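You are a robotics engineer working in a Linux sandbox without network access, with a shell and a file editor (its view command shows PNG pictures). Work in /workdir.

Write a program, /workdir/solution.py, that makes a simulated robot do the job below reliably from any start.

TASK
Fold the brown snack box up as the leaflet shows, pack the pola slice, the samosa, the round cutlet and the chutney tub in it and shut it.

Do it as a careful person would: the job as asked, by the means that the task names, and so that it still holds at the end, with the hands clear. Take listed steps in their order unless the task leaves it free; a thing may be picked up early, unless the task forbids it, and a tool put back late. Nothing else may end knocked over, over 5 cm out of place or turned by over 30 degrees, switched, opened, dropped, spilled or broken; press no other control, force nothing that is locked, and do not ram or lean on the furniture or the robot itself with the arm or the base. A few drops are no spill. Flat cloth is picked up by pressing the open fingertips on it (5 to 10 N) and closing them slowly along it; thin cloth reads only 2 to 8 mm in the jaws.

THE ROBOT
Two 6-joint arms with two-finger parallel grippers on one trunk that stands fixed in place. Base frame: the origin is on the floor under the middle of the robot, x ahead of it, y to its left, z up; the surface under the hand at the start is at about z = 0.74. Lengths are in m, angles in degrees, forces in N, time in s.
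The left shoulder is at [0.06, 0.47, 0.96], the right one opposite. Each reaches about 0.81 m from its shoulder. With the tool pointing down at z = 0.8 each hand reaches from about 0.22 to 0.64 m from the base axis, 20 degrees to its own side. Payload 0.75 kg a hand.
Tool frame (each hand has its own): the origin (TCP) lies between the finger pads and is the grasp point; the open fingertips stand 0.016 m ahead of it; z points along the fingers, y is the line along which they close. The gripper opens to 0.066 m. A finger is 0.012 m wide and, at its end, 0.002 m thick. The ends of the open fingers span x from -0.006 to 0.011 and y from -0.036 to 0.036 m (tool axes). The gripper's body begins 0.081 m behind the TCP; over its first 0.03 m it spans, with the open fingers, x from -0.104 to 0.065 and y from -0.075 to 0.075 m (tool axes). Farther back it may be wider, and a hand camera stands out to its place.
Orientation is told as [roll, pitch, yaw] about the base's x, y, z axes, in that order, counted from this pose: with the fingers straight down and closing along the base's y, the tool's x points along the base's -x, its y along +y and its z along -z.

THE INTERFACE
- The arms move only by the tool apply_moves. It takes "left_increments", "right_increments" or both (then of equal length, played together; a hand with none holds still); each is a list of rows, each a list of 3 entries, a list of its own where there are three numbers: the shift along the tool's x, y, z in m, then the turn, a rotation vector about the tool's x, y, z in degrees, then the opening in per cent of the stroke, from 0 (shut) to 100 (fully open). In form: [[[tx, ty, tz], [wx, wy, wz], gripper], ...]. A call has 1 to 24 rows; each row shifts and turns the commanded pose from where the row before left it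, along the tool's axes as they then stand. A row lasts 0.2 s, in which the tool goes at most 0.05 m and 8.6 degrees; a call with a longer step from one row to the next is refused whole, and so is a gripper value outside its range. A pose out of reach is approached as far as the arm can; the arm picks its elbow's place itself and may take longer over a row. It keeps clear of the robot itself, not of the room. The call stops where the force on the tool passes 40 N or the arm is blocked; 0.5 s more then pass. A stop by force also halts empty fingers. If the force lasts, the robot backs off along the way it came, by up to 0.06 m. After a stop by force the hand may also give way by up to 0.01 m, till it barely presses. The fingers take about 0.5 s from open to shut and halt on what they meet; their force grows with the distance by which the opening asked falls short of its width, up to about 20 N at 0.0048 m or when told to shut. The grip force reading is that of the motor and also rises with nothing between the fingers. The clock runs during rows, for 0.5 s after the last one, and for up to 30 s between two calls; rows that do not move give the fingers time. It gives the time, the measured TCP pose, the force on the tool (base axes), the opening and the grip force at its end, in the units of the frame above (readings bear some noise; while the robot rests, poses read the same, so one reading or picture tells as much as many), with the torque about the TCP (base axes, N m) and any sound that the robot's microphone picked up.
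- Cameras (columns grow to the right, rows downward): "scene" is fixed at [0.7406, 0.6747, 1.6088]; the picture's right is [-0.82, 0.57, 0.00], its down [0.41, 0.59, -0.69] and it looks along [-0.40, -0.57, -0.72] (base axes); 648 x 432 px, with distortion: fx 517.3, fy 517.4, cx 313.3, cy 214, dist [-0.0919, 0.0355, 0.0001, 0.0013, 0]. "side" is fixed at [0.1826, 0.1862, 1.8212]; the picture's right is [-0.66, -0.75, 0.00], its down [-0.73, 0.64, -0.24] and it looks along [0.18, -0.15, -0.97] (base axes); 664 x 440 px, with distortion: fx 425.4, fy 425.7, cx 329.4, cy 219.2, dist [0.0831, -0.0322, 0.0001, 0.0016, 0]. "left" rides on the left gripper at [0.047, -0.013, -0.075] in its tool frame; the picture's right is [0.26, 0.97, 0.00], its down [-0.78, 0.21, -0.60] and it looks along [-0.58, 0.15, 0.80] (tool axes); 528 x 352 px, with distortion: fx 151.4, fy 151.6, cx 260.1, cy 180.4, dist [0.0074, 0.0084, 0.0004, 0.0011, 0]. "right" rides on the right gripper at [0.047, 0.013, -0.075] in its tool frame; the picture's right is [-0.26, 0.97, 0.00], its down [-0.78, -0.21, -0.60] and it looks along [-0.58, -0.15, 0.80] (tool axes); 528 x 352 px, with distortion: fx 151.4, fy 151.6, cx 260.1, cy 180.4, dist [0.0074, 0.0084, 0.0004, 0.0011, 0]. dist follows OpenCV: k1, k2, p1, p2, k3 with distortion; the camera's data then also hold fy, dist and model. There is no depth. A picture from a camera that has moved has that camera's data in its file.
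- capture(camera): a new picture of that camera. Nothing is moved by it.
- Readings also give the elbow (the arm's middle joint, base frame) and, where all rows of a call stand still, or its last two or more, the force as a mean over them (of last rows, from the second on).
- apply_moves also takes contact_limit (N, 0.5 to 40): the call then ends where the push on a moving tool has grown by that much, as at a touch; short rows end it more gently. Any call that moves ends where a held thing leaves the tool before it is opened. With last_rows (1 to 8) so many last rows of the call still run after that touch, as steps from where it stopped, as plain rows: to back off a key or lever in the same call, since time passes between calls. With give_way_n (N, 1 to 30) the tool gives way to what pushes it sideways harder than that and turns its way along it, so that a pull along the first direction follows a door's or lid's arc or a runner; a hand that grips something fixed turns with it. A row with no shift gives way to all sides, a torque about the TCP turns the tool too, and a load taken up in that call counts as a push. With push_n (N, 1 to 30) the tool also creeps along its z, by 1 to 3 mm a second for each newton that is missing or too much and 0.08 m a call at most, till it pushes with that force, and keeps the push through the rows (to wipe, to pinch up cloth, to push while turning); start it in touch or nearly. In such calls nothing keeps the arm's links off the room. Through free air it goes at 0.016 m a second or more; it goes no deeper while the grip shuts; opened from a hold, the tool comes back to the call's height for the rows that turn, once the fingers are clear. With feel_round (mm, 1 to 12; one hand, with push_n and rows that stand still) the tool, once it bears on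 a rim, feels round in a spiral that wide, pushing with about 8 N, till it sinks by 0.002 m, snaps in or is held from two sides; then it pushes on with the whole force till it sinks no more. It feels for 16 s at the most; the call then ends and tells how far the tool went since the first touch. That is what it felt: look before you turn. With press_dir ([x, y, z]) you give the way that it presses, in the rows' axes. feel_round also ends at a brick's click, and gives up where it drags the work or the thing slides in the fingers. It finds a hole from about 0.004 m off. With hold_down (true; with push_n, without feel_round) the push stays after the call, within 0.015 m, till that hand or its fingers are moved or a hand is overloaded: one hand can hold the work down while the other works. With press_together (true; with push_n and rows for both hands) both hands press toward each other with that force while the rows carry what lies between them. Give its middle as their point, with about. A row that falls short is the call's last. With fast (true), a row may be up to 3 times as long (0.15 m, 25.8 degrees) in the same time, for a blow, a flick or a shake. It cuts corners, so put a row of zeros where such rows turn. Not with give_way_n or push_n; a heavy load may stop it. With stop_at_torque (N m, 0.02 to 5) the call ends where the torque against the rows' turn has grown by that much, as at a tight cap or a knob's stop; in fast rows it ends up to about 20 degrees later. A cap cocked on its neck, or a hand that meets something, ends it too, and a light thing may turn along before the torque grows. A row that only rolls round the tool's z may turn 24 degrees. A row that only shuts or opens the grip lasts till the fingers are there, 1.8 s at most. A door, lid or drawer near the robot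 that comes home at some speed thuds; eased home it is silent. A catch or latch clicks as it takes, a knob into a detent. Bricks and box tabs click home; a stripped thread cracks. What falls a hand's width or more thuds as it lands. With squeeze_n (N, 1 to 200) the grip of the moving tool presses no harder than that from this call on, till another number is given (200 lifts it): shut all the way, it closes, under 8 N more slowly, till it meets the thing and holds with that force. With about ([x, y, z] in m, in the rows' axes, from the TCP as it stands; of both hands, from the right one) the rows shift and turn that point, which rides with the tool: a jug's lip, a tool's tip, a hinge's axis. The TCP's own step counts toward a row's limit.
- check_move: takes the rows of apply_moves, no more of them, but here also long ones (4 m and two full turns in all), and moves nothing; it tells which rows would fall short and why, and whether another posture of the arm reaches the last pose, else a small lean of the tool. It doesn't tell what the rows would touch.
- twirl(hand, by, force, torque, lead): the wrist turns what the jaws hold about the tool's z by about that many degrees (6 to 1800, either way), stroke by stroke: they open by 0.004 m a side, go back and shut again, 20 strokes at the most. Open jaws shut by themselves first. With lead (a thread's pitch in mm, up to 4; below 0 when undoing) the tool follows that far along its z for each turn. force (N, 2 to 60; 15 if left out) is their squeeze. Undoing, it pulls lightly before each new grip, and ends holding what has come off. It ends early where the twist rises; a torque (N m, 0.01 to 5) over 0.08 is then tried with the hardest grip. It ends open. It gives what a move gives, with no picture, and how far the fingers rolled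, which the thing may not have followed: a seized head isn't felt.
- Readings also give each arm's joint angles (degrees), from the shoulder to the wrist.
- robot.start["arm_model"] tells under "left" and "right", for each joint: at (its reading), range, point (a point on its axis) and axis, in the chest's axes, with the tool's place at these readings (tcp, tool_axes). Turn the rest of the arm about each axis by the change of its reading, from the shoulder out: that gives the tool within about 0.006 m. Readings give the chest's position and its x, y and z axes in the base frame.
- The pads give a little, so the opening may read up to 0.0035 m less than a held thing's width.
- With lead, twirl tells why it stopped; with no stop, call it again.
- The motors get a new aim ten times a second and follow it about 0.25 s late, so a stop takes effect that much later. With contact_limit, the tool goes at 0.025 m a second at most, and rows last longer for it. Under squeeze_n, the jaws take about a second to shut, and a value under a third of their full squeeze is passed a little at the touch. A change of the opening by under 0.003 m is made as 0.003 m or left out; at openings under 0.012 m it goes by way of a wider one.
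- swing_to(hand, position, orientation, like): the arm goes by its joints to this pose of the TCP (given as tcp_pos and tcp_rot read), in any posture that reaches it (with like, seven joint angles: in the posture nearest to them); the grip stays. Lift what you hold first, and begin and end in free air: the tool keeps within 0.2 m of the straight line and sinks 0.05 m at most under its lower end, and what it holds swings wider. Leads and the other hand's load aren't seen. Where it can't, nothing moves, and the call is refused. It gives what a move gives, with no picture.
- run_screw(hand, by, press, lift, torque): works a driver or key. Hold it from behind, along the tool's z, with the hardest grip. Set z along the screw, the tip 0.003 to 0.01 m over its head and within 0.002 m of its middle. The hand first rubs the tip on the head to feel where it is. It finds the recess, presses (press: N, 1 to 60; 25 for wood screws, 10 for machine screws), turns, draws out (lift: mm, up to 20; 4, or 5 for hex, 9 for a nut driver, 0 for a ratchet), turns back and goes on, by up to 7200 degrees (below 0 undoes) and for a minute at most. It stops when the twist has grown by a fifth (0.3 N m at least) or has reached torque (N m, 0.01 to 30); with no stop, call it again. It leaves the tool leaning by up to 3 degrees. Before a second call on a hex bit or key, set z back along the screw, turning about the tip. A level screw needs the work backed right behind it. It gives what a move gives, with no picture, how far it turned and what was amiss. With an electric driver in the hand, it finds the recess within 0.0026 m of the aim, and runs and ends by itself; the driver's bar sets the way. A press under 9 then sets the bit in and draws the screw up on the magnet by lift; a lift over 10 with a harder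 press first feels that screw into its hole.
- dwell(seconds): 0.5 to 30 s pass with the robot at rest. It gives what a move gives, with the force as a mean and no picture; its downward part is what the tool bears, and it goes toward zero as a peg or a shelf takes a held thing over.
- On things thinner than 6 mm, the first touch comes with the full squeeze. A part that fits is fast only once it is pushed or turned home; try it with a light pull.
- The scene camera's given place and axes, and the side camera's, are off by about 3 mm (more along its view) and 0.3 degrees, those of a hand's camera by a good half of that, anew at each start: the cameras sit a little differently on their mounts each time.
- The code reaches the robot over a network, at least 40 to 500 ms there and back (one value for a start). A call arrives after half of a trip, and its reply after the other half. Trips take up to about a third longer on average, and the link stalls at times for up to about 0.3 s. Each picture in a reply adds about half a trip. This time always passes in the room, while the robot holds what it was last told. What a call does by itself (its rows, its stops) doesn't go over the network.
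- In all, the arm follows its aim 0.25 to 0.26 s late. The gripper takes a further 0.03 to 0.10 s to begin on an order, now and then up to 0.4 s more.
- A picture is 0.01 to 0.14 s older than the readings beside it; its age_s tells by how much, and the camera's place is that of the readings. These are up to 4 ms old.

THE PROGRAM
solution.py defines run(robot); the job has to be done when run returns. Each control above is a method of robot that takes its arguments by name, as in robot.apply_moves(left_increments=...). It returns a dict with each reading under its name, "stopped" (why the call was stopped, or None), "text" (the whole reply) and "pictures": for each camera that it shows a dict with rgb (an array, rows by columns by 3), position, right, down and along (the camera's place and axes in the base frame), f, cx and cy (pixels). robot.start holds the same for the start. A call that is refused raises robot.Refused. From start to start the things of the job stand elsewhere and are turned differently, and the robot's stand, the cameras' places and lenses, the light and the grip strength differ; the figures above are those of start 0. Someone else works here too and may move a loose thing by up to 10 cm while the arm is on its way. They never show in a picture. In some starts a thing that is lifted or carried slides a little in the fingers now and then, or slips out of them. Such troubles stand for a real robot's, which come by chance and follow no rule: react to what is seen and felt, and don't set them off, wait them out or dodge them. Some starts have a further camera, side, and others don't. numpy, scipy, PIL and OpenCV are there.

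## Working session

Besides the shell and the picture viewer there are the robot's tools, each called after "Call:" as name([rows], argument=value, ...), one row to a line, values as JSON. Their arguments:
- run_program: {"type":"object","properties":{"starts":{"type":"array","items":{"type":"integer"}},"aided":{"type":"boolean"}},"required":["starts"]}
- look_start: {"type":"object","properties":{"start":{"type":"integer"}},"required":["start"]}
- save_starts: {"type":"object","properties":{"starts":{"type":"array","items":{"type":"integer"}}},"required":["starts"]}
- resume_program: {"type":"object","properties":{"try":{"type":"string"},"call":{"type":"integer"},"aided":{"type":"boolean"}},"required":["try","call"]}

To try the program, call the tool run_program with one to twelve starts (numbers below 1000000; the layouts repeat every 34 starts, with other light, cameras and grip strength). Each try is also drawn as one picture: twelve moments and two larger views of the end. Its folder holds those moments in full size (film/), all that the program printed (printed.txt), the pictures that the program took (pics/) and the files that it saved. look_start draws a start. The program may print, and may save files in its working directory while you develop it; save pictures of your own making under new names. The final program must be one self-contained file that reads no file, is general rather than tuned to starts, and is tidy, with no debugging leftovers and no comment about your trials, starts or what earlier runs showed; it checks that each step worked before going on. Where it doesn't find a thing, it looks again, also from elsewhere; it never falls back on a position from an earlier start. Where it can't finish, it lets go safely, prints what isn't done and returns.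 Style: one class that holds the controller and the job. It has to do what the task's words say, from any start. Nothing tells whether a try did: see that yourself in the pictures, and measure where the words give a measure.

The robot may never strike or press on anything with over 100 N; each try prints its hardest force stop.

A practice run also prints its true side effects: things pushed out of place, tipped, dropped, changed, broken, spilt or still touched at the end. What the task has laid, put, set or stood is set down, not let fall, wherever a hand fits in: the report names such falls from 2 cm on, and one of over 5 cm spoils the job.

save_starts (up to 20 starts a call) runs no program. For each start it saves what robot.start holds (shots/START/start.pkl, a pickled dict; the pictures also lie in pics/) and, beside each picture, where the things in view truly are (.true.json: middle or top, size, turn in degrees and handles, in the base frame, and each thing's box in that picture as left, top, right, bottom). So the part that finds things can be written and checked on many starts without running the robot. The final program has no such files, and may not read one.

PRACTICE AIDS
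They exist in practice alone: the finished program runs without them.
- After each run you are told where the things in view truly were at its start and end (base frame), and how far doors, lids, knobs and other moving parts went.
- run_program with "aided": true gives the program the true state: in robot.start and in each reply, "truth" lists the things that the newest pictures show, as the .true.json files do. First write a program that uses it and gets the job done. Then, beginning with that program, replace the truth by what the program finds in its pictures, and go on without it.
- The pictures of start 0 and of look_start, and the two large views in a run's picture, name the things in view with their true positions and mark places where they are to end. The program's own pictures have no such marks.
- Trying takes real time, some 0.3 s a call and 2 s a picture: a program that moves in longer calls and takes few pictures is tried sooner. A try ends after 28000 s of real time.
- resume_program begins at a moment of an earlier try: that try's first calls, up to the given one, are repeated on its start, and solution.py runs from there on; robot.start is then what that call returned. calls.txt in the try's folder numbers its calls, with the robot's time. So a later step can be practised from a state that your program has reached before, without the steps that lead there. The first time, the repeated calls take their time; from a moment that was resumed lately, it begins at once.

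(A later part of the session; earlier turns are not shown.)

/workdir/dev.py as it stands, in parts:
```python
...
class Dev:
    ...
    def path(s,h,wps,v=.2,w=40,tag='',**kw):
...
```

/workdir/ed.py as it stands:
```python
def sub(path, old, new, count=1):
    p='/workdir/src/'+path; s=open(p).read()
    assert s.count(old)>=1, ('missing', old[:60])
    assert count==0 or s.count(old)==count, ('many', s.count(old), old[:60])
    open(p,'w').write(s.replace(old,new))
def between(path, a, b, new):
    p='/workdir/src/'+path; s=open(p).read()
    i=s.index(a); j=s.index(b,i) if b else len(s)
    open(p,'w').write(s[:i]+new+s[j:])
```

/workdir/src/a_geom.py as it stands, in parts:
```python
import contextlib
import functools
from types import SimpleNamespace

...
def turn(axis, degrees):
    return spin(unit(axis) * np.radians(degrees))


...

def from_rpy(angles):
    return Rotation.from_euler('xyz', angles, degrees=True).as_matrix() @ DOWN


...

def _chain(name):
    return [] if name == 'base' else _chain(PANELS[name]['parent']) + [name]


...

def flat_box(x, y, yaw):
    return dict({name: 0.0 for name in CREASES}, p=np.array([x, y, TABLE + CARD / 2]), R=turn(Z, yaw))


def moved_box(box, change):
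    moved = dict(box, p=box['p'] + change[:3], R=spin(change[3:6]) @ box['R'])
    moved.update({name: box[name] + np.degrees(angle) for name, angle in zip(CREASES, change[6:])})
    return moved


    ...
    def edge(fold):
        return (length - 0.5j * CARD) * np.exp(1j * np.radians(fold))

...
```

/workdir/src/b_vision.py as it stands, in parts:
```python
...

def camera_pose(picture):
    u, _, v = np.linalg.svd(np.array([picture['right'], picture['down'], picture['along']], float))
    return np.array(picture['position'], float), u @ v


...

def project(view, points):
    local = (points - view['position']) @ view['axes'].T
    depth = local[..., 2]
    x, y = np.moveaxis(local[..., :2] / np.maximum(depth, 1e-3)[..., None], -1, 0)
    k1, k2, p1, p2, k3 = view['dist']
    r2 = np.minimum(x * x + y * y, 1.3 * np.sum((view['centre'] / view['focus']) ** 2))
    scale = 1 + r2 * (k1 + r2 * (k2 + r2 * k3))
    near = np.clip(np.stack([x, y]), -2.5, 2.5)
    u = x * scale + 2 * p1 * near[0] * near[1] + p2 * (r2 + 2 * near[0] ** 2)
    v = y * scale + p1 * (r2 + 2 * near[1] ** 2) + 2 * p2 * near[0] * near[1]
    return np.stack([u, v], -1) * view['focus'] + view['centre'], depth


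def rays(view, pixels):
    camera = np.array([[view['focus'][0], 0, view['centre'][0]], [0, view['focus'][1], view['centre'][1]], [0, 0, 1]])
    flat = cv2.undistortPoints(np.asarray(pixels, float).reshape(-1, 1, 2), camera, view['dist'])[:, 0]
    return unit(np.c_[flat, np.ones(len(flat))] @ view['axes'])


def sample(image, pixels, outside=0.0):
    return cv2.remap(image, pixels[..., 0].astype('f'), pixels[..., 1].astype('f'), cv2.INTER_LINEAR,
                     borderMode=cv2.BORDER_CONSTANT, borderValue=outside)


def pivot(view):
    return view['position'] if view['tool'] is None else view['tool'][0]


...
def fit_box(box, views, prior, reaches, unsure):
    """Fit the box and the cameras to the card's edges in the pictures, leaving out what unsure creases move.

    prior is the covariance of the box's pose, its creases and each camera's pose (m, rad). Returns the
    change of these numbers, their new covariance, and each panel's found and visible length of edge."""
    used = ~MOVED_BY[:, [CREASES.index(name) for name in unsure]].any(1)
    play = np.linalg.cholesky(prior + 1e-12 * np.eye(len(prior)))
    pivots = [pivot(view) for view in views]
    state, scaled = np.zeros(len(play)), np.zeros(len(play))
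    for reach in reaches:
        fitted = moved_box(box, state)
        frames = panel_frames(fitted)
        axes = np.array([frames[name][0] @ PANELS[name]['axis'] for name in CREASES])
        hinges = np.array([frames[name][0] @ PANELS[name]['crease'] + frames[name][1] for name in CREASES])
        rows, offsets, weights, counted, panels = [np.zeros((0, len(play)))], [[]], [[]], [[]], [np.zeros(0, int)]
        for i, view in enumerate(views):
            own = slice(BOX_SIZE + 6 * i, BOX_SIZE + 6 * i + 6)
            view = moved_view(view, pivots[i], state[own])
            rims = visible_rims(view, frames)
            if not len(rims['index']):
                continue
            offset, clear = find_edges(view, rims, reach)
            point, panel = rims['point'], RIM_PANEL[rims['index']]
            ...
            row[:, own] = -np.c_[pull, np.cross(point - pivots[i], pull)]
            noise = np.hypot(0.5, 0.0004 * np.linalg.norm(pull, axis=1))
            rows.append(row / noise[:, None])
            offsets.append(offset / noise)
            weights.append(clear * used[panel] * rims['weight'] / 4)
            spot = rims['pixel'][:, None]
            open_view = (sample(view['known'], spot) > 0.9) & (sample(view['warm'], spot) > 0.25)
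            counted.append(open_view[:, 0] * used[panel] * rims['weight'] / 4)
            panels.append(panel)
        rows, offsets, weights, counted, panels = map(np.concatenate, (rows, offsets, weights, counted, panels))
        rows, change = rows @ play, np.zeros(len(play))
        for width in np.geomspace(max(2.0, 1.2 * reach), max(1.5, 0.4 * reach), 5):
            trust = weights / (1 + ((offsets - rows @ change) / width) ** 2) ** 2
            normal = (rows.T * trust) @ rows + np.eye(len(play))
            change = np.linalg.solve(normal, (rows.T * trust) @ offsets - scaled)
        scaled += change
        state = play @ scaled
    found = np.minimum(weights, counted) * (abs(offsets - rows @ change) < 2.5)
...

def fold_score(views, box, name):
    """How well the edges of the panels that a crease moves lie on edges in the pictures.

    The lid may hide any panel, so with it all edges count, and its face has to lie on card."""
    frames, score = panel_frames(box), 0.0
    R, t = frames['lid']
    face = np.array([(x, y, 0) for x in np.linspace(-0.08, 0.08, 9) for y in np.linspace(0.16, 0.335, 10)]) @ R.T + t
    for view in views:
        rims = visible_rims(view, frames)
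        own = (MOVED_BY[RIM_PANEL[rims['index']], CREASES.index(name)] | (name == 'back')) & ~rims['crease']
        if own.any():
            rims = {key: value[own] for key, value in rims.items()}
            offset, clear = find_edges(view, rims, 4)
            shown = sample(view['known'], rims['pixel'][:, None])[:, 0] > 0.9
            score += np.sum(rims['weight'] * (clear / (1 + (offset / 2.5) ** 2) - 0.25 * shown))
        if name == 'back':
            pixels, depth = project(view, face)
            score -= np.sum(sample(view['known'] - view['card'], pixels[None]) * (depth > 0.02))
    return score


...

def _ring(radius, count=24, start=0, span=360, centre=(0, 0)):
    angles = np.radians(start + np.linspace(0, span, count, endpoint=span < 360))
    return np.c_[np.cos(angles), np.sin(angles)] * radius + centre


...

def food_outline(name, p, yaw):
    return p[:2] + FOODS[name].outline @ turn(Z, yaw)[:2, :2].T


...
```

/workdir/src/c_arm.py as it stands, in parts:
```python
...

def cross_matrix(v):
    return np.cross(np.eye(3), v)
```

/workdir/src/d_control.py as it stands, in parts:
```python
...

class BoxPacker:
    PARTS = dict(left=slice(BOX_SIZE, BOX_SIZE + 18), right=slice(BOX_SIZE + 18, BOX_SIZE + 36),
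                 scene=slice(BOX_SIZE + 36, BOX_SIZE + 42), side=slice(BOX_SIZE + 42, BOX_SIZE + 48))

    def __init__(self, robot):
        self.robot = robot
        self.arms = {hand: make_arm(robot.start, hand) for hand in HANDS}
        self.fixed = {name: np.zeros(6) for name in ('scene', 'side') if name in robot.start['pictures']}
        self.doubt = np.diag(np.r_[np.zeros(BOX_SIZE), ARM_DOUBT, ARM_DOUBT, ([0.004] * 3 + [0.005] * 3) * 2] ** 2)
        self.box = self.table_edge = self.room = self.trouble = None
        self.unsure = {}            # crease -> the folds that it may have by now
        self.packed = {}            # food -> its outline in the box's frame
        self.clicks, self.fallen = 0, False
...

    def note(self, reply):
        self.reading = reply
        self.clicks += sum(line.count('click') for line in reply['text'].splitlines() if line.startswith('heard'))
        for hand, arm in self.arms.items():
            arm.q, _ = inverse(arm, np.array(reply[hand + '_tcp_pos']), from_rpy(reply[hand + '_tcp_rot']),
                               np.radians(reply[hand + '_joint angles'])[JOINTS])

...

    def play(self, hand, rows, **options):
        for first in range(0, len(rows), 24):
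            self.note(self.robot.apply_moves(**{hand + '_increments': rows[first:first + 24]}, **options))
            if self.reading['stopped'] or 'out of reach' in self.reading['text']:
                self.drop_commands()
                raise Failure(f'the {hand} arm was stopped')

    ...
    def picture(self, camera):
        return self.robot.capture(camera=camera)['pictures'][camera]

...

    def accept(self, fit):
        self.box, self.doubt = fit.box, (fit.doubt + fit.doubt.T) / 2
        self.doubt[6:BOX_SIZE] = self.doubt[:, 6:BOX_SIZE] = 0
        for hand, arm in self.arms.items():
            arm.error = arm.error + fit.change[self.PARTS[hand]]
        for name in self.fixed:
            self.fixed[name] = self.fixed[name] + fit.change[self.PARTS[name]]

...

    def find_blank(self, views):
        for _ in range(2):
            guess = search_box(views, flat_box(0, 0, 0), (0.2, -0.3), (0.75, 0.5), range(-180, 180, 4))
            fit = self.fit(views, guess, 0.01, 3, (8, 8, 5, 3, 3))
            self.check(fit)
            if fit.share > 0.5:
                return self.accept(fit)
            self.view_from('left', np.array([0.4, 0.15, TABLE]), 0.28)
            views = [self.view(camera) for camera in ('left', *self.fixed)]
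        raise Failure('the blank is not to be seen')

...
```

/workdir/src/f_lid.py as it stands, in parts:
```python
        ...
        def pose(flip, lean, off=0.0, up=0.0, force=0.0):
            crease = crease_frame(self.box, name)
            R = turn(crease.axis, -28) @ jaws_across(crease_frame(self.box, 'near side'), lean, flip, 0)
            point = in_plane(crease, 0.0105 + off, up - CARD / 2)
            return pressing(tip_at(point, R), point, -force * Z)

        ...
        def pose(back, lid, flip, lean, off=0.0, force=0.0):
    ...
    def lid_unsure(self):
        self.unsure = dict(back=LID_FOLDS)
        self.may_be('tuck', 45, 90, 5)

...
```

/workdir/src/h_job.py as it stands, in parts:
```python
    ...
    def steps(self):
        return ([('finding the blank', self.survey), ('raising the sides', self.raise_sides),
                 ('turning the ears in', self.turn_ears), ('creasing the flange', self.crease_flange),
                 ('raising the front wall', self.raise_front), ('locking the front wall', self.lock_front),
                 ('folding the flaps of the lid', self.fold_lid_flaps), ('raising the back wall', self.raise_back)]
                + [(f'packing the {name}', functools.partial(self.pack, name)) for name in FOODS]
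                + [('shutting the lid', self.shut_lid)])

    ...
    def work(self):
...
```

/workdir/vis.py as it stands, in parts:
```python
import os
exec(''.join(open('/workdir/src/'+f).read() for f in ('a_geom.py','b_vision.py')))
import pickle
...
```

```bash
cd /workdir && cat src/f_lid.py src/g_pack.py
```

```text
    # ------------------------------------------------------------ back wall and lid

    def raise_lid(self, goal=94):
        """Take the near wing by its faces and pull the back wall and the lid up with it."""
        def grip(back, flip, lean, height=0.02, pull=0.0):
            box = dict(self.box, back=back, lid=0)
            point = in_plane(crease_frame(box, 'near wing', -0.01), 0.003, height)
            R = turn(box['R'][:, 0], 0.55 * back + lean) @ jaws_across(
                crease_frame(dict(box, back=0), 'near wing'), 0, flip, 0)
            return pressing(tip_at(point, R), point, pull * panel_frames(box)['lid'][0][:, 1])

        hand, way = 'left', np.linspace(self.box['back'], goal, 13)
        style = self.style(hand, lambda *style: [grip(way[0], *style, 0.065)] + [grip(back, *style) for back in way[::4]],
                           (0, 8, -8))
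        if style is None:
            raise Failure('the lid is out of reach')
        self.approach(hand, grip(way[0], *style, 0.065), 0.05)
        self.unsure['back'] = [dict(back=back, lid=-2) for back in np.arange(0, 60, 1.5)]
        self.follow(hand, [grip(way[0], *style, 0.05), grip(way[0], *style), dict(opening=0, rows=7)], speed=0.08, squeeze_n=7)
        self.trace(hand, f'grip {style}')
        self.follow(hand, [grip(back, *style, pull=1.0) for back in way[1:]] + [dict(rows=14)], speed=0.08)
        self.trace(hand, 'raised')
        self.follow(hand, [grip(back, *style) for back in np.linspace(goal, 42, 7)[1:]], speed=0.08)
        self.let_go(hand, 0.05, 0.055)
        self.trace(hand, 'off')
        self.lift_off('right')
        self.look(hand, 'scene')

    def stop_box(self, hand, name, look):
        """Stand the fingers on the table against the front or back wall, so that the box cannot slide."""
        def pose(flip, lean, off=0.0, up=0.0, force=0.0):
            crease = crease_frame(self.box, name)
            R = turn(crease.axis, -28) @ jaws_across(crease_frame(self.box, 'near side'), lean, flip, 0)
            point = in_plane(crease, 0.0105 + off, up - CARD / 2)
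            return pressing(tip_at(point, R), point, -force * Z)

        style = self.style(hand, lambda *style: [pose(*style, 0.015, 0.07), pose(*style)], (0,))
        if style is None:
            raise Failure(f'the {name} wall is out of reach')
        if look:
            self.approach(hand, pose(*style, 0.015, 0.07), 0.06)
        else:
            self.travel(hand, pose(*style, 0.015, 0.07)['p'], pose(*style)['R'], 0.06)
        self.follow(hand, [pose(*style, 0.012, 0.02)], speed=0.08)
        self.follow(hand, [pose(*style, 0, 0.005)], speed=0.04)
        self.settle(hand)
        self.follow(hand, [pose(*style), dict(pose(*style, force=12), rows=3)], speed=0.04)
        self.trace(hand, 'stop')

    def push_lid(self, goal=68):
        """Push the lid over from behind with the left hand, while the right one keeps the box from sliding.

        Toward the end the left hand leans well back, which leaves room for the right one."""
        def pose(back, lid, flip, lean, off=0.0, force=0.0):
            R, t = panel_frames(dict(self.box, back=back, lid=lid))['lid']
            late = np.clip((back + lid - 120) / 35, 0, 1)
            tool = turn(self.box['R'][:, 0], -25 - late * more) @ jaws_across(crease_frame(self.box, 'near side'), lean, flip, 0)
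            end = t + R @ [0, 0.345, -CARD / 2]
            behind = np.clip((105 - back - lid) / 40, 0, 1)
            point = ((1 - behind) * (t + R @ [0, 0.25 - 0.015 * late, -CARD / 2 - 0.003])
                     + behind * (end + 0.03 * tool[:, 2] + 0.014 * np.cross(self.box['R'][:, 0], tool[:, 2])))
            point = point + off * self.box['R'][:, 1]
            return pressing(dict(p=point - tool @ [0.003, 0, 0.016], R=tool), point, force * R[:, 2])

        if self.box['back'] + self.box['lid'] < 138:
            self.stop_box('right', 'front', True)
        back, lid = self.box['back'], self.box['lid']
        upright = np.clip(back + lid - 75, 32, 48)
        rising = [(angle, min(lid, 90 + upright - angle)) for angle in np.linspace(back, 90, 7)]
        rising += [(90, angle) for angle in np.linspace(rising[-1][1], upright, 5)[1:]]
        sinking = [(90, angle) for angle in np.linspace(upright, goal, 7)[1:]]
        if back + lid >= 138:
            rising, sinking = [(back, lid)], [(90, max(goal, back + lid - 90))]
        for more in (17, 12, 7):
            style = self.style('left', lambda *style: [pose(back, lid, *style, 0.025)]
                               + [pose(*fold, *style) for fold in (rising + sinking)[::-3][::-1]], (0,))
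            if style:
                break
        else:
            raise Failure('the lid is out of reach')
        start = pose(back, lid, *style, 0.025)
        self.travel('left', start['p'], start['R'], 0.06)
        self.lid_unsure()
        self.follow('left', [pose(*fold, *style, force=1) for fold in rising], speed=0.06)
        self.trace('left', f'risen {style} {more}')
        if self.arms['right'].load.any():
            self.lift_off('right')
            self.follow('right', [dict(p=self.aimed('right')[0] - 0.1 * self.box['R'][:, 1])])
        self.follow('left', [pose(*fold, *style, force=1) for fold in sinking], speed=0.06)
        self.trace('left', 'pushed')
        self.box.update(back=90, lid=goal - 4)

    def lid_unsure(self):
        self.unsure = dict(back=LID_FOLDS)
        self.may_be('tuck', 45, 90, 5)

    def on_lid(self, total, tilt, force, flip, lean):
        """One fingertip on the lid near its end, with the back wall and the lid folded this far together."""
        R, t = panel_frames(dict(self.box, back=86.5, lid=total - 86.5))['lid']
        point, tool = t + R @ [0, 0.316, -CARD / 2], jaws_across(crease_frame(self.box, 'front'), tilt, flip, lean)
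        return dict(pressing(tip_at(point, tool, -flip * 0.027), point, -force * Z), opening=0.054, rows=3)

    def astride_tuck(self, total, tuck, flip, lean, off=0.0, push=0.0):
        """One fingertip on the lid near its end and the other on the tuck's outer face."""
        frames = panel_frames(dict(self.box, back=85.5, lid=total - 85.5, tuck=tuck))
        (R, t), (R_tuck, t_tuck), crease = frames['lid'], frames['tuck'], crease_frame(self.box, 'front')
        inner = t + R @ [0, 0.316, -CARD / 2 - off]
        outer = t_tuck + R_tuck @ [0, np.interp(total, [163, 170], [0.368, 0.362]), -CARD / 2 - off]
        span = outer - inner
        tool = jaws_across(crease, np.degrees(np.arctan2(span[2], span @ crease.out)), flip, lean)
        return dict(pressing(tip_at((inner + outer) / 2, tool), outer, 0.7 * (off == 0) * R[:, 2] - push * R[:, 1]),
                    opening=np.linalg.norm(span))

    def tuck_in(self):
        """Take the lid over from the left hand, which then backs the box, and shut it with its tuck inside."""
        hand, astride = 'right', self.astride_tuck
        total, tuck = self.box['back'] + self.box['lid'], self.box['tuck']
        style = self.style(hand, lambda *style: [astride(total, tuck, *style, 0.02), astride(161, CURLED, *style),
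                                                 astride(171, CURLED, *style), self.on_lid(180, 0, 0, *style)])
        if style is None:
            raise Failure('the tuck is out of reach')
        over = astride(total, tuck, *style, 0.03)
        self.unsure = dict(back=[dict(back=back, lid=total + off - back) for back in (76, 83, 90) for off in range(-12, 13, 2)])
        try:
            self.approach(hand, dict(over, p=over['p'] + 0.03 * crease_frame(self.box, 'front').out))
        finally:
            self.lid_unsure()
        total, tuck = min(self.box['back'] + self.box['lid'], 167), min(self.box['tuck'], 80)
        self.follow(hand, [astride(total, tuck, *style, 0.012)], speed=0.06)
        self.settle(hand)
        self.follow(hand, [astride(angle, tuck, *style) for angle in np.linspace(total, max(total, 158), 4)], speed=0.04)
        self.trace(hand, f'astride {style}')
        if self.arms['left'].load.any():
            p, R = self.aimed('left')
            self.follow('left', [dict(p=p - 0.03 * R[:, 2], load=np.zeros(6)),
                                 dict(p=p - 0.03 * R[:, 2] + 0.1 * self.box['R'][:, 1])])
        self.stop_box('left', 'back', False)
        total = max(total, 158)
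        for more in (0, 6, 10):
            if self.lower_tuck(style, total, tuck, CURLED + more) or more == 10:
                if self.lid_sinks(style, (172, -25, 1), (174, -10, 2), (176, -5, 2), (178, 0, 3)):
                    return self.press_home(style)
                self.keep_on(hand, astride(165, 80, *style, 0.008), [self.on_lid(165, -20, 0, *style)])
            total, tuck = 164, 85
        raise Failure('the tuck does not go in')

    def lower_tuck(self, style, start, tuck, curled):
        """Curl the tuck and lower the lid; returns whether the tuck has gone behind the front wall, not onto it."""
        hand, high, bearings = 'right', max(start, 161), []
        for t in (0.25, 0.5, 0.75, 1):
            self.keep_on(hand, self.astride_tuck(start + t * (high - start), tuck + t * (curled - tuck), *style, push=3 * t),
                         rate=20)
            self.trace(hand, 'tuck')
        for total in np.maximum((163, 165, 168, 171), high):
            self.keep_on(hand, self.astride_tuck(total, curled - 0.5 * (total - 161), *style, push=3))
            self.trace(hand, f'down {total}')
            bearings.append(self.bearing(hand))
        return bearings[-1] < bearings[1] + 6.5

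    def lid_sinks(self, style, *stops):
        """Press lightly through these stops; returns whether the lid follows, as it does unless the tuck is in the way."""
        for stop in stops:
            self.keep_on('right', self.on_lid(*stop, *style))
            self.trace('right', f'press {stop}')
            if self.pose('right')[0][2] > self.aimed('right')[0][2] + 0.012:
                return False
        return True

    def press_lid(self):
        """Press down a lid whose tuck seems to be behind the front wall; returns whether it was."""
        style = self.style('right', lambda *style: [self.on_lid(total, 0, 0, *style) for total in (160, 181)])
        if style is None:
            raise Failure('the lid is out of reach')
        self.approach('right', self.on_lid(160, 0, 0, *style))
        self.lid_unsure()
        if not self.lid_sinks(style, (171, 0, 1), (174, 0, 2), (176, 0, 2), (178, 0, 3)):
            self.lift_off('right')
            self.box.update(back=86, lid=82)
            return False
        self.press_home(style)
        return True

    def press_home(self, style):
        """Press ever harder till the fingertip is down at the height of the shut lid, and take both hands off."""
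        hand = 'right'
        for force in (4, 8, 12):
            self.keep_on(hand, dict(self.on_lid(181, 0, force, *style), rows=8))
            self.trace(hand, f'home {force}')
            if (home := self.pose(hand)[0][2] < self.aimed(hand)[0][2] + 0.002):
                break
        self.follow(hand, [dict(rows=10)])
        self.lift_off('left')
        self.lift_off(hand)
        self.box.update(back=87, lid=93, tuck=87)
        if not home:
            raise Failure('the lid does not go right down')

    # ------------------------------------------------------------ packing

    def spot_food(self, name, views, low, high, step=0.002):
        """The clearest sight of a food between two corners, on whatever it lies, or None."""
        view, seen = max(((view, match_food(view, FOODS[name], low, high, BOARD, step)) for view in views),
                         key=lambda pair: pair[1].score)
        if seen.score < 0.55:
            return None
        around = np.c_[seen.p[:2] + _ring(0.04), np.full(24, BOARD)]
        pixels = project(view, around)[0][None]
        white = (sample(view['warm'], pixels, 1.0) < 0.3) & (sample(view['light'], pixels) > 4.4)
        inside = abs(self.in_box(seen.p[:2])).max() < 0.095
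        if inside or white.mean() < 0.15:
            seen = match_food(view, FOODS[name], seen.p - 0.015, seen.p + 0.015, TABLE + CARD * inside, step)
        seen.inside = inside
        return seen

    def find_food(self, name, hint=None):
        """Find a food with the fixed cameras or by looking over the table, and then from close by."""
        def close_look(point, yaw):
            self.view_from(hand, point, 0.1, yaw)
            return self.spot_food(name, [self.view(hand)], point - 0.05, point + 0.05)

        hand, low, high = 'right', (0.2, -0.55), (0.78, 0.3)
        if hint is not None and (seen := close_look(hint, 0)):
            return seen
        points = (None, (0.35, -0.2), (0.55, -0.2), self.box['p'], (0.4, -0.4), (0.6, -0.35), (0.3, -0.05))
        for point, yaw in zip(points, (0, 40, -40, 0, 70, -70, 0)):
            if point is not None:
                self.view_from(hand, np.r_[point[:2], TABLE], 0.17)
            seen = self.spot_food(name, [self.view(camera) for camera in (hand, *self.fixed)[point is None:]], low, high)
            if seen and (seen := close_look(seen.p, yaw)):
                return seen
        raise Failure(f'the {name} is not to be seen')

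    def food_shift(self, name, seen):
        """Make sure from right above a food that it still lies as seen; a steep view also tells by how much that is off."""
        view, period = self.view('right'), FOODS[name].period
        steep = unit(view['position'] - seen.p)[2] > 0.77
        again = steep and self.spot_food(name, [view], seen.p - 0.012, seen.p + 0.012, 0.001)
        self.trace('right', f'again {again and (again.p - seen.p, again.yaw - seen.yaw, again.score)} {steep}')
        if again and abs((again.yaw - seen.yaw + period / 2) % period - period / 2) <= 15:
            return again.p - seen.p
        if food_cover(view, name, seen.p, seen.yaw) < (0.7 if steep else 0.3):
            raise Failure(f'the {name} has moved')
        return np.zeros(3)

    def in_box(self, points):
        """Points of the table's plane in the box's frame."""
        return (points - self.box['p'][:2]) @ self.box['R'][:2, :2]

    def plan_carry(self, name, seen):
        """The easiest grip on a food with which it can also be set down in a free part of the box."""
        arm, food = self.arms['right'], FOODS[name]
        card = card_points(self.box)
        packed = [self.box['p'][:2] + outline @ self.box['R'][:2, :2].T for outline in self.packed.values()]
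        around = np.concatenate([card[card[:, 2] > TABLE + 0.012]] + [np.c_[outline, np.full(len(outline), TABLE + z)]
                                                                      for outline in packed for z in (0.01, 0.025)])
        spots = [spot for spot in (self.at(x, y, CARD) for x, y in SPOTS)
                 if all(gap(outline, [spot]) > 0.025 for outline in packed)]
        options = sorted(((lean, tilt) for lean in (0, 12, -12, 22, -22, 30, -30, 37, -37, 43, -43)
                          for tilt in (0, 8, -8, 15, -15, 22, -22)), key=lambda way: abs(way[0]) + 4 * abs(way[1]))

        def grip(p, yaw, way, middle, lean, tilt):
            R = turn(Z, yaw + way - 90) @ turn(X, tilt) @ turn(Y, lean) @ DOWN
            point = p + turn(Z, yaw) @ middle + (0.011 + 0.012 * np.sin(np.radians(abs(tilt)))) * Z
            return dict(p=point - R @ [0.003, 0, 0.009], R=R)

        def effort(pose, opening, rise):
            """How awkward it is to go down to a pose, or None where that is out of reach or touches something."""
            if np.linalg.norm(pose['p'] - 0.19 * pose['R'][:, 2] - arm.points[1]) > 0.68:
                return None
            if any(hand_gap(pose, opening, around - up * Z) < 0.005 for up in (0, 0.015, 0.03)):
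                return None
            joints = track(arm, [pose, dict(pose, p=pose['p'] + rise * Z)], 14)
            return None if joints is None else abs(np.degrees(joints[0, 5])) / 6 - min(np.degrees(joints[0, 2]), 60)

        @functools.cache
        def picks(lean, tilt):
            found = [(cost, way + flip, middle, width) for way, middle, width in food.grips for flip in (0, 180)
                     if (cost := effort(grip(seen.p, seen.yaw, way + flip, middle, lean, tilt), width + 0.014, 0.04)) is not None]
            return sorted(found, key=lambda pick: pick[0])[:2]

        for spot in spots:
            for lean, tilt in options:
                for _, way, middle, width in picks(lean, tilt):
                    places = []
                    for yaw in range(0, 360, 15):
                        local = food_outline(name, np.zeros(3), yaw - yaw_of(self.box['R']))
                        p = spot - self.box['R'] @ np.r_[(local.max(0) + local.min(0)) / 2, 0]
                        outline, pose = food_outline(name, p, yaw), grip(p, yaw, way, middle, lean, tilt / 2)
                        if (abs(self.in_box(outline)).max() < 0.083 and all(gap(other, outline) > 0.005 for other in packed)
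                                and (cost := effort(pose, width + 0.012, 0.06)) is not None):
                            places.append((cost, yaw, pose))
                    if places:
                        return (grip(seen.p, seen.yaw, way, middle, lean, tilt),
                                min(places, key=lambda place: place[:2])[2], width)
        raise Failure(f'the {name} cannot be reached')

    def set_down(self, pose):
        """Lower a held food until it rests, let it go and draw the fingers out."""
        hand = 'right'
        self.follow(hand, [dict(pose, p=pose['p'] + 0.05 * Z)], speed=0.08)
        self.settle(hand)
        self.follow(hand, [dict(p=pose['p'] + 0.015 * Z)], speed=0.08)
        self.follow(hand, [dict(p=pose['p'] - 0.0015 * Z), dict(rows=2)], speed=0.03)
        self.trace(hand, 'set')
        self.follow(hand, [dict(opening=max(self.reading[hand + '_opening'], 0.03) + 0.011, rows=5)], squeeze_n=200)
        self.arms[hand].laden = False
        p, R = self.aimed(hand)
        self.follow(hand, [dict(p=p - 0.03 * R[:, 2]), dict(p=p - 0.03 * R[:, 2] + 0.045 * Z)], speed=0.07)

    def carry(self, name, seen):
        """Take a food gently to its place in the box and set it down; returns that place."""
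        hand = 'right'
        pick, place, width = self.plan_carry(name, seen)
        self.travel(hand, pick['p'] + 0.04 * Z, pick['R'], STROKE)
        self.settle(hand)
        pick['p'] = pick['p'] + self.food_shift(name, seen)
        self.follow(hand, [dict(p=pick['p'] + 0.026 * Z, opening=min(STROKE, width + (0.014 if seen.inside else 0.024)))],
                    speed=0.06)
        self.settle(hand)
        self.follow(hand, [pick], speed=0.05)
        short = self.pose(hand)[0][2] - pick['p'][2]
        if short > 0.011:
            raise Failure(f'the fingers do not get down beside the {name}')
        if short > 0.0015:
            self.settle(hand, 0.002, 2)
        self.follow(hand, [dict(opening=0, rows=9)], squeeze_n=4)
        self.trace(hand, 'grip')

        def check_grip():
            if self.reading[hand + '_opening'] < 0.55 * width:
                raise Failure(f'the {name} is not in the fingers')

        check_grip()
        self.arms[hand].laden, planned = True, self.box
        try:
            self.follow(hand, [dict(p=pick['p'] + 0.012 * Z)], speed=0.04)
            check_grip()
            self.travel(hand, place['p'] + 0.06 * Z, place['R'], None, place['p'][2] + 0.085 - TABLE, True)
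            check_grip()
            self.look(hand)
            swivel = self.box['R'] @ planned['R'].T
            place = dict(p=self.box['p'] + swivel @ (place['p'] - planned['p']), R=swivel @ place['R'])
            if (self.box['p'][0] < self.table_edge + 0.04
                    or track(self.arms[hand], [dict(place, p=place['p'] + 0.05 * Z), place], 10) is None):
                raise Failure('the box has moved')
        except Failure:
            self.follow(hand, [dict(opening=0, rows=3)], squeeze_n=4)
            self.fallen = self.reading[hand + '_opening'] < 0.55 * width
            if not self.fallen:
                self.travel(hand, pick['p'] + 0.05 * Z, pick['R'], None, 0.11, True)
                self.set_down(pick)
            raise
        self.set_down(place)
        return place['p']

    def pack(self, name):
        """Bring a food into the box, and see that it lies there."""
        self.place_box('packing')
        seen = self.find_food(name)
        self.trace('right', f'seen {name} {seen.score:.2f} {seen.p} {seen.yaw}')
        if self.fallen or abs(self.in_box(food_outline(name, seen.p, seen.yaw))).max() > 0.088:
            self.fallen = False
            seen = self.find_food(name, self.carry(name, seen))
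            self.trace('right', f'seen {name} {seen.score:.2f} {seen.p} {seen.yaw}')
        outline = self.in_box(food_outline(name, seen.p, seen.yaw))
        if abs(outline).max() > 0.094:
            raise Failure(f'the {name} is not in the box')
        self.packed[name] = outline
```

```bash
cd /workdir && cat src/h_job.py; grep -n "support\|fit\.found\|fit\.share" lab.py src/*.py | head -20
```

```text
    # ------------------------------------------------------------ the steps

    def raise_sides(self):
        for name, stage in (('far side', 'blank'), ('near side', 'sides')):
            if self.box[name] < 85:
                self.fold_flap(name, 156, 85, stage)

    def turn_ears(self):
        for name, goal, least in (('far front ear', 154, 78), ('near front ear', 154, 78),
                                  ('far back ear', 163, 83), ('near back ear', 163, 83)):
            if self.box[name] < least:
                self.place_box('sides')
                self.turn_ear(name, goal)
            if self.box[name] < least:
                raise Failure(f'the {name} does not stay in')

    def crease_flange(self):
        self.fold_flap('inner', 55, 12, 'sides')

    def hold_at(self, stage):
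        """Have the box at the place for a stage, held down by the left hand."""
        self.place_box(stage)
        if not self.arms['left'].load.any():
            self.hold_down('left', 0.04, 25)

    def raise_front(self):
        if self.box['front'] < 25 and self.box['top'] < 25:
            self.hold_at('lifting')
            self.lift_front()
            if self.box['front'] < 25:
                raise Failure('the front wall does not stay up')
        if self.box['top'] < 35:
            self.hold_at('front')
            self.crease_top()
        if self.box['top'] < 35:
            raise Failure('the top of the front wall is not creased')

    def lock_front(self):
        if self.box['front'] < 84:
            self.hold_at('front')
            self.roll_front()
        self.lift_off('left')
        if self.box['front'] >= 84 and self.clicks < 2:
            self.press_front()
        if not self.clicks:
            self.unsure['front'] = HALF_ROLLED + ROLLED
            raise Failure('the tabs of the front wall have not clicked')
        self.box.update(LOCKED)

    def fold_lid_flaps(self):
        for name, goal, least in (('near wing', 160, 88), ('far wing', 160, 88), ('tuck', 98, 47)):
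            if self.box[name] < least:
                self.fold_flap(name, goal, least, 'lid')

    def raise_back(self):
        if self.box['back'] < 20:
            self.fold_lid_flaps()
            self.place_box('lid')
            self.hold_down('right', -0.01, 18)
            self.raise_lid()
        if self.box['back'] < 20:
            self.may_be('near wing', 0, 105)
            raise Failure('the back wall does not stay up')

    def shut_lid(self):
        total = self.box['back'] + self.box['lid']
        if total < 157:
            self.push_lid()
        if total < 171 or not self.press_lid():
            self.tuck_in()
        self.recover()
        if self.box['back'] + self.box['lid'] < 175:
            raise Failure('the lid does not stay shut')

    def recover(self):
        """Clear the hands and see how things stand: first from afar, so that a hand can go over the box safely."""
        self.withdraw()
        if self.room is not None:
            unsure, clear = self.unsure, {camera: self.picture(camera) for camera in self.fixed}
            with contextlib.suppress(Failure):
                self.look(*self.fixed, **clear)
            self.unsure = unsure
            hand, y = ('right', -0.07) if self.box['back'] > 20 else ('left', 0)
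            self.view_from(hand, self.at(0, y, 0), 0.17)
            self.look(hand, *self.fixed, **clear)

    def steps(self):
        return ([('finding the blank', self.survey), ('raising the sides', self.raise_sides),
                 ('turning the ears in', self.turn_ears), ('creasing the flange', self.crease_flange),
                 ('raising the front wall', self.raise_front), ('locking the front wall', self.lock_front),
                 ('folding the flaps of the lid', self.fold_lid_flaps), ('raising the back wall', self.raise_back)]
                + [(f'packing the {name}', functools.partial(self.pack, name)) for name in FOODS]
                + [('shutting the lid', self.shut_lid)])

    def attempt(self, step, tries=7):
        """Do a step, again after each mishap; returns whether it has worked."""
        self.trouble = None
        for _ in range(tries):
            try:
                if self.trouble:
                    self.recover()
                step()
                return True
            except Exception as trouble:
                self.trouble = trouble
                self.trace('left', f'TROUBLE {trouble!r}')
                if not isinstance(trouble, Failure):
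                    self.drop_commands()
        return False

    def work(self):
        steps = self.steps()
        while steps and self.attempt(steps[0][1]):
            steps.pop(0)
        self.withdraw()
        if steps:
            print(f'Stopped because {self.trouble}. Not done: {", ".join(what for what, _ in steps)}.')
        else:
            print('The box is folded, packed and shut.')


def run(robot):
    BoxPacker(robot).work()
lab.py:55:        if fit.share<.6: print(f'   weak {fit.found:.0f} {fit.share:.2f} views {len(fit.views)}'); [cv2.imwrite(f'weak{s.spy.n:04d}_{i}.jpg',draw(v,fit.box,1.5)) for i,v in enumerate(fit.views)]
lab.py:59:        bad=(np.linalg.norm((b['p']-t['p']-s.bias)[:2])>.0045 or any(abs(b[k]-t[k])>6 for k in s.unsure) or fit.share<.55) and '' in s.spy.T
lab.py:60:        print(f"{s.spy.n:3d} {'BADFIT' if bad else 'FIT'} {fit.found:.0f} {fit.share:.2f} d",I((b['p']-t['p']-s.bias)[:2]*1e3),round(yaw_of(b['R'])-yaw_of(t['R']),1),' '.join(f"{short(k)}={b[k]:.0f}/{t[k]:.0f}"+'!'*int(abs(b[k]-t[k])>5) for k in CREASES if k in s.unsure or (abs(b[k]-t[k])>9 and '' in s.spy.T) or abs(b[k]-old[k])>4))
src/b_vision.py:232:    support = {name: (4 * found[panels == i].sum(), 4 * counted[panels == i].sum()) for i, name in enumerate(NAMES)}
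src/b_vision.py:233:    return state, play @ np.linalg.solve(normal, play.T), support
src/d_control.py:285:        state, posterior, support = fit_box(box, views, prior, reaches, unsure)
src/d_control.py:288:        found, visible = np.sum(list(support.values()), 0)
src/d_control.py:290:        return SimpleNamespace(box=moved_box(box, change), change=change, support=support, views=seen, found=found,
src/d_control.py:305:        if lost or fit.share < 0.6:
src/d_control.py:311:                      key=lambda fit: fit.share)
src/d_control.py:313:        share = fit.share
src/d_control.py:319:        if max(share, fit.share) < 0.45:
src/d_control.py:368:                if fit.share < 0.4:
src/d_control.py:382:            if fit.share > 0.5:
src/d_control.py:390:        nearest, support, span, free, reaches = STAGES[stage]
src/d_control.py:400:            terms = [10 * crowded.max(1), 3 * (nearest - places[:, 0]), 5 * (self.table_edge + support - places[:, 0]),
```

```bash
cd /workdir && cat > /tmp/tidy.py <<'EOF'
import sys; sys.path.insert(0,'/workdir')
from ed import *
sub('a_geom.py', "import contextlib\nimport functools\n", '''"""Fold a flat card blank up into a snack box, pack four foods into it and shut it.

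The box is modelled as panels on creases. That model is fitted to the card's edges in the pictures, together with the
errors of the arms and cameras, before and after each fold; a fold that has not stayed is done again. The arms are soft,
so each pose comes with the load that the tool is to exert, which is turned into a shift of the commanded pose.

Terms: the side walls are near and far as seen from the robot, the front wall faces its right and the lid its left. The
front wall is double: a narrow top joins it to an inner flange, whose tabs click into the base. Ears hang on the side
walls, wings and a tuck on the lid. Lengths are in m and angles in degrees, joint angles in radians.
"""
import contextlib
import functools
''')
sub('a_geom.py', "def from_rpy(angles):\n", 'def from_rpy(angles):\n    """Tool axes of an orientation as the robot tells it."""\n')
sub('a_geom.py', "def _chain(name):\n", 'def _chain(name):\n    """The creases between the base and a panel."""\n')
sub('a_geom.py', "def flat_box(x, y, yaw):\n", 'def flat_box(x, y, yaw):\n    """A box is a dict of its place p, its axes R and the angle of each crease; this one is the flat blank."""\n')
sub('a_geom.py', "def moved_box(box, change):\n", 'def moved_box(box, change):\n    """The box after a shift, a turn and a change of each crease (m, rad)."""\n')
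sub('b_vision.py', "def camera_pose(picture):\n", 'def camera_pose(picture):\n    """Place and axes of the camera of a picture."""\n')
sub('b_vision.py', "def project(view, points):\n", 'def project(view, points):\n    """Pixels and depths of points."""\n')
between('b_vision.py', "def rays(view, pixels):", "def sample(image", "")
sub('b_vision.py', "def sample(image, pixels, outside=0.0):\n", 'def sample(image, pixels, outside=0.0):\n    """An image\'s values at a grid of pixels."""\n')
sub('b_vision.py', "def pivot(view):\n", 'def pivot(view):\n    """The point about which the error of a camera turns it."""\n')
sub('b_vision.py', "def _ring(radius, count=24, start=0, span=360, centre=(0, 0)):\n", 'def _ring(radius, count=24, start=0, span=360, centre=(0, 0)):\n    """Points on a circle or an arc."""\n')
sub('b_vision.py', "def food_outline(name, p, yaw):\n", 'def food_outline(name, p, yaw):\n    """The outline of a food that lies at this place and turn."""\n')
sub('b_vision.py', "their new covariance, and each panel's found and visible length of edge.", "their new covariance, and the share of the visible edges that was found.")
sub('b_vision.py', "rows, offsets, weights, counted, panels = [np.zeros((0, len(play)))], [[]], [[]], [[]], [np.zeros(0, int)]", "rows, offsets, weights, counted = [np.zeros((0, len(play)))], [[]], [[]], [[]]")
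sub('b_vision.py', "            panels.append(panel)\n        rows, offsets, weights, counted, panels = map(np.concatenate, (rows, offsets, weights, counted, panels))", "        rows, offsets, weights, counted = map(np.concatenate, (rows, offsets, weights, counted))")
between('b_vision.py', "    support = {name: (4 * found", "\n\n\ndef fold_score", "    return state, play @ np.linalg.solve(normal, play.T), found.sum() / max(counted.sum(), 15)")
sub('d_control.py', "state, posterior, support = fit_box", "state, posterior, share = fit_box")
sub('d_control.py', "        found, visible = np.sum(list(support.values()), 0)\n", "")
sub('d_control.py', """change=change, support=support, views=seen, found=found,
                               doubt=doubt - gain @ (prior - posterior) @ gain.T, share=found / max(visible, 60))""", """change=change, views=seen, share=share,
                               doubt=doubt - gain @ (prior - posterior) @ gain.T)""")
sub('d_control.py', "class BoxPacker:\n", 'class BoxPacker:\n    """Moves the arms, keeps track of the box and does the job step by step."""\n\n    # Where the errors of each arm and fixed camera stand in the covariance self.doubt, after those of the box.\n')
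sub('d_control.py', "    def note(self, reply):\n", '    def note(self, reply):\n        """Take over the readings of a reply, and count the clicks heard."""\n')
sub('d_control.py', "    def play(self, hand, rows, **options):\n", '    def play(self, hand, rows, **options):\n        """Send rows to the robot; a stop is a failure."""\n')
sub('d_control.py', "    def accept(self, fit):\n", '    def accept(self, fit):\n        """Take over what a fit says of the box, the arms and the cameras."""\n')
sub('d_control.py', "    def find_blank(self, views):\n", '    def find_blank(self, views):\n        """Search the table for the flat blank, if need be also from a hand above it."""\n')
sub('f_lid.py', "    def lid_unsure(self):\n", '    def lid_unsure(self):\n        """Have the next look measure the back wall, the lid and the tuck."""\n')
sub('h_job.py', "    def steps(self):\n", '    def steps(self):\n        """The steps in their order; each one goes on from whatever state the box is seen to be in."""\n')
sub('h_job.py', "    def work(self):\n", '    def work(self):\n        """Do the steps till one cannot be done, clear the hands and tell how it went."""\n')
sub('c_arm.py', "def cross_matrix(v):\n", 'def cross_matrix(v):\n    """The matrix that takes the cross product of v with a vector."""\n')
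EOF
python3 /tmp/tidy.py && sed -i 's/{fit.found:.0f} //' lab.py && python3 build.py && python3 unused.py && awk 'length>120{print FILENAME": "FNR": "$0}' src/*.py | grep -v "self.trace" | wc -l; awk 'length>120{print FILENAME": "FNR": "length": "$0}' src/*.py | grep -v "self.trace"; sed -n 28,36p src/b_vision.py; grep -n "rays(" *.py | grep -v solution | head
```

```text
2077 lines; longest 130
unused def run
unused def __init__
['unit', 'turn', 'rotvec', 'yaw_of', '__init__', 'follow', 'picture', 'raise_sides', 'turn_ears', 'crease_flange', 'raise_front', 'lock_front', 'fold_lid_flaps', 'raise_back', 'shut_lid', 'run']
[1192, 1199, 1338, 1461, 1464, 1498, 1523, 1618, 1652, 1717, 1866]
37
src/b_vision.py: 265: 122:     return colours - (np.median(colours[:, wood], 1) if wood.sum() > 2000 else np.array([0.36, 0.31, 4.4]))[:, None, None]
src/d_control.py: 10: 121: LID_FOLDS = [dict(back=back, lid=lid) for back in range(7, 90, 8) for lid in np.arange(-2, 183 - back, 2.5) if lid < 110]
src/d_control.py: 231: 121:                     costs[flip, lean] = (abs(lean) + 2 * max(0, 35 - q[:, 2].min()) + 2 * max(0, 22 - abs(q[:, 4]).min())
src/d_control.py: 397: 124:         outline = np.r_[(card_points(self.box)[::4] - self.box['p']) @ self.box['R'], [(-0.02, -free, 0), (0.02, -free, 0)]]
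src/d_control.py: 415: 124:             places = np.array([(x, y, here[2]) for x in np.arange(0.3, 0.56, 0.005) for y in np.arange(-0.06, 0.36, 0.005)])
src/d_control.py: 429: 121:             return pressing(tip_at(point, jaws_across(crease_frame(self.box, 'back'), 0, flip, lean)), point, -force * Z)
src/d_control.py: 433: 126:             style = self.style('left', lambda *style: [pose(0, *style, 0.07), pose(0, *style), pose(1, *style)], (0, 15, -15))
src/d_control.py: 440: 126:         self.follow('left', [pose(0, *style), dict(pose(0, *style, force=11), rows=3), pose(1, *style, force=11)], speed=0.05)
src/d_control.py: 467: 124:             self.follow(hand, [grip(share, *style) for share in (0.25, 0.5, 0.75, 1)] + [dict(rows=2)], speed=0.08, rate=15)
src/e_fold.py: 50: 124:         """Open the jaws about the fingertip that stands on the card, as pose(tilt, opening, force) has it, and lift off."""
src/e_fold.py: 59: 122:                                         opening=width + (t - 0.125) * (STROKE - width)) for t in np.linspace(0, 1, 9)[1:]]
src/e_fold.py: 99: 123:             most = np.clip(goal - max(25, np.degrees(np.arccos(min(1, (width - inset) / crease.length)))), level + 1, most)
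src/e_fold.py: 101: 125:                                                 for tilt in np.linspace(level, most, 10)[1:]] + [dict(rows=3)], squeeze_n=15)
src/e_fold.py: 112: 122:             stand = pressing(tip_at(point, jaws_across(crease, tilt, flip, lean), -flip * opening / 2), point, -force * Z)
src/e_fold.py: 114: 126:             shove = pressing(stand, outer, -push * (Z + 0.3 * crease.out))['load'] - pressing(stand, point, -push * Z)['load']
src/e_fold.py: 120: 124:             style = self.style(hand, lambda *style: [pose(*style, way[0, 1], STROKE), pose(*style, *way[len(way) // 2, 1:]),
src/e_fold.py: 176: 122:             self.follow(hand, [grip(fold, *style, 0, 4) for fold in np.linspace(angle, goal, 2 + int((goal - angle) / 8))]
src/e_fold.py: 193: 124:         self.follow(hand, [pose(*style), dict(pressing(pose(*style), self.at(0, y, CARD), -force * Z), rows=3)], speed=0.04)
src/e_fold.py: 247: 127:             pose = tip_at(hinge + out * way, jaws_across(crease, slope - 90, flip, lean), flip * min(opening - CARD, 0.04) / 2)
src/e_fold.py: 250: 126:             return dict(pose, load=pressing(pose, hinge, force)['load'] + np.r_[0, 0, 0, bend * crease.axis], opening=opening)
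src/e_fold.py: 289: 130:             point, tool = point - off * normal + up * Z, jaws_across(crease, np.interp(share, [0.3, 0.7], [-26, -34]), flip, lean)
src/e_fold.py: 290: 121:             return dict(pressing(tip_at(point, tool, -flip * 0.027), point, 5 * share * turn(crease.axis, -20) @ normal),
src/e_fold.py: 294: 124:             """The inner fingertip on the flange, folded this far from the upright wall, and the outer one propping that."""
src/e_fold.py: 314: 126:                     + [rolled(min(free() + 16, 120), 0.021, 3, *style)] + [rolled(total, 0.023, 8, *style) for total in first]
src/e_fold.py: 319: 124:         style = self.style(hand, lambda *style: way(*style) + [self.astride_front(8, *style), self.astride_front(0, *style),
src/f_lid.py: 13: 122:         style = self.style(hand, lambda *style: [grip(way[0], *style, 0.065)] + [grip(back, *style) for back in way[::4]],
src/f_lid.py: 19: 127:         self.follow(hand, [grip(way[0], *style, 0.05), grip(way[0], *style), dict(opening=0, rows=7)], speed=0.08, squeeze_n=7)
src/f_lid.py: 57: 129:             tool = turn(self.box['R'][:, 0], -25 - late * more) @ jaws_across(crease_frame(self.box, 'near side'), lean, flip, 0)
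src/f_lid.py: 124: 128:         self.unsure = dict(back=[dict(back=back, lid=total + off - back) for back in (76, 83, 90) for off in range(-12, 13, 2)])
src/f_lid.py: 132: 121:         self.follow(hand, [astride(angle, tuck, *style) for angle in np.linspace(total, max(total, 158), 4)], speed=0.04)
src/f_lid.py: 152: 125:             self.keep_on(hand, self.astride_tuck(start + t * (high - start), tuck + t * (curled - tuck), *style, push=3 * t),
src/f_lid.py: 162: 123:         """Press lightly through these stops; returns whether the lid follows, as it does unless the tuck is in the way."""
src/g_pack.py: 31: 121:             seen = self.spot_food(name, [self.view(camera) for camera in (hand, *self.fixed)[point is None:]], low, high)
src/g_pack.py: 37: 124:         """Make sure from right above a food that it still lies as seen; a steep view also tells by how much that is off."""
src/g_pack.py: 81: 130:                      if (cost := effort(grip(seen.p, seen.yaw, way + flip, middle, lean, tilt), width + 0.014, 0.04)) is not None]
src/g_pack.py: 92: 124:                         if (abs(self.in_box(outline)).max() < 0.083 and all(gap(other, outline) > 0.005 for other in packed)
src/g_pack.py: 120: 122:         self.follow(hand, [dict(p=pick['p'] + 0.026 * Z, opening=min(STROKE, width + (0.014 if seen.inside else 0.024)))],
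            pixels, _ = project(view, tool[0] + np.c_[_ring(0.045), np.full(24, 0.005)] @ tool[1].T)
            cv2.fillConvexPoly(view['hidden'], cv2.convexHull(np.round(pixels).astype(np.int32)), 1)
        view['hidden'] = cv2.dilate(view['hidden'], np.ones((7, 7)))
    view['card'], view['brown'], view['known'] = materials(view)
    return view


def project(view, points):
    """Pixels and depths of points."""
tmap.py:10:    P=np.stack(np.broadcast_arrays(xs[::-1,None],ys[None,::-1],TABLE),-1)
```

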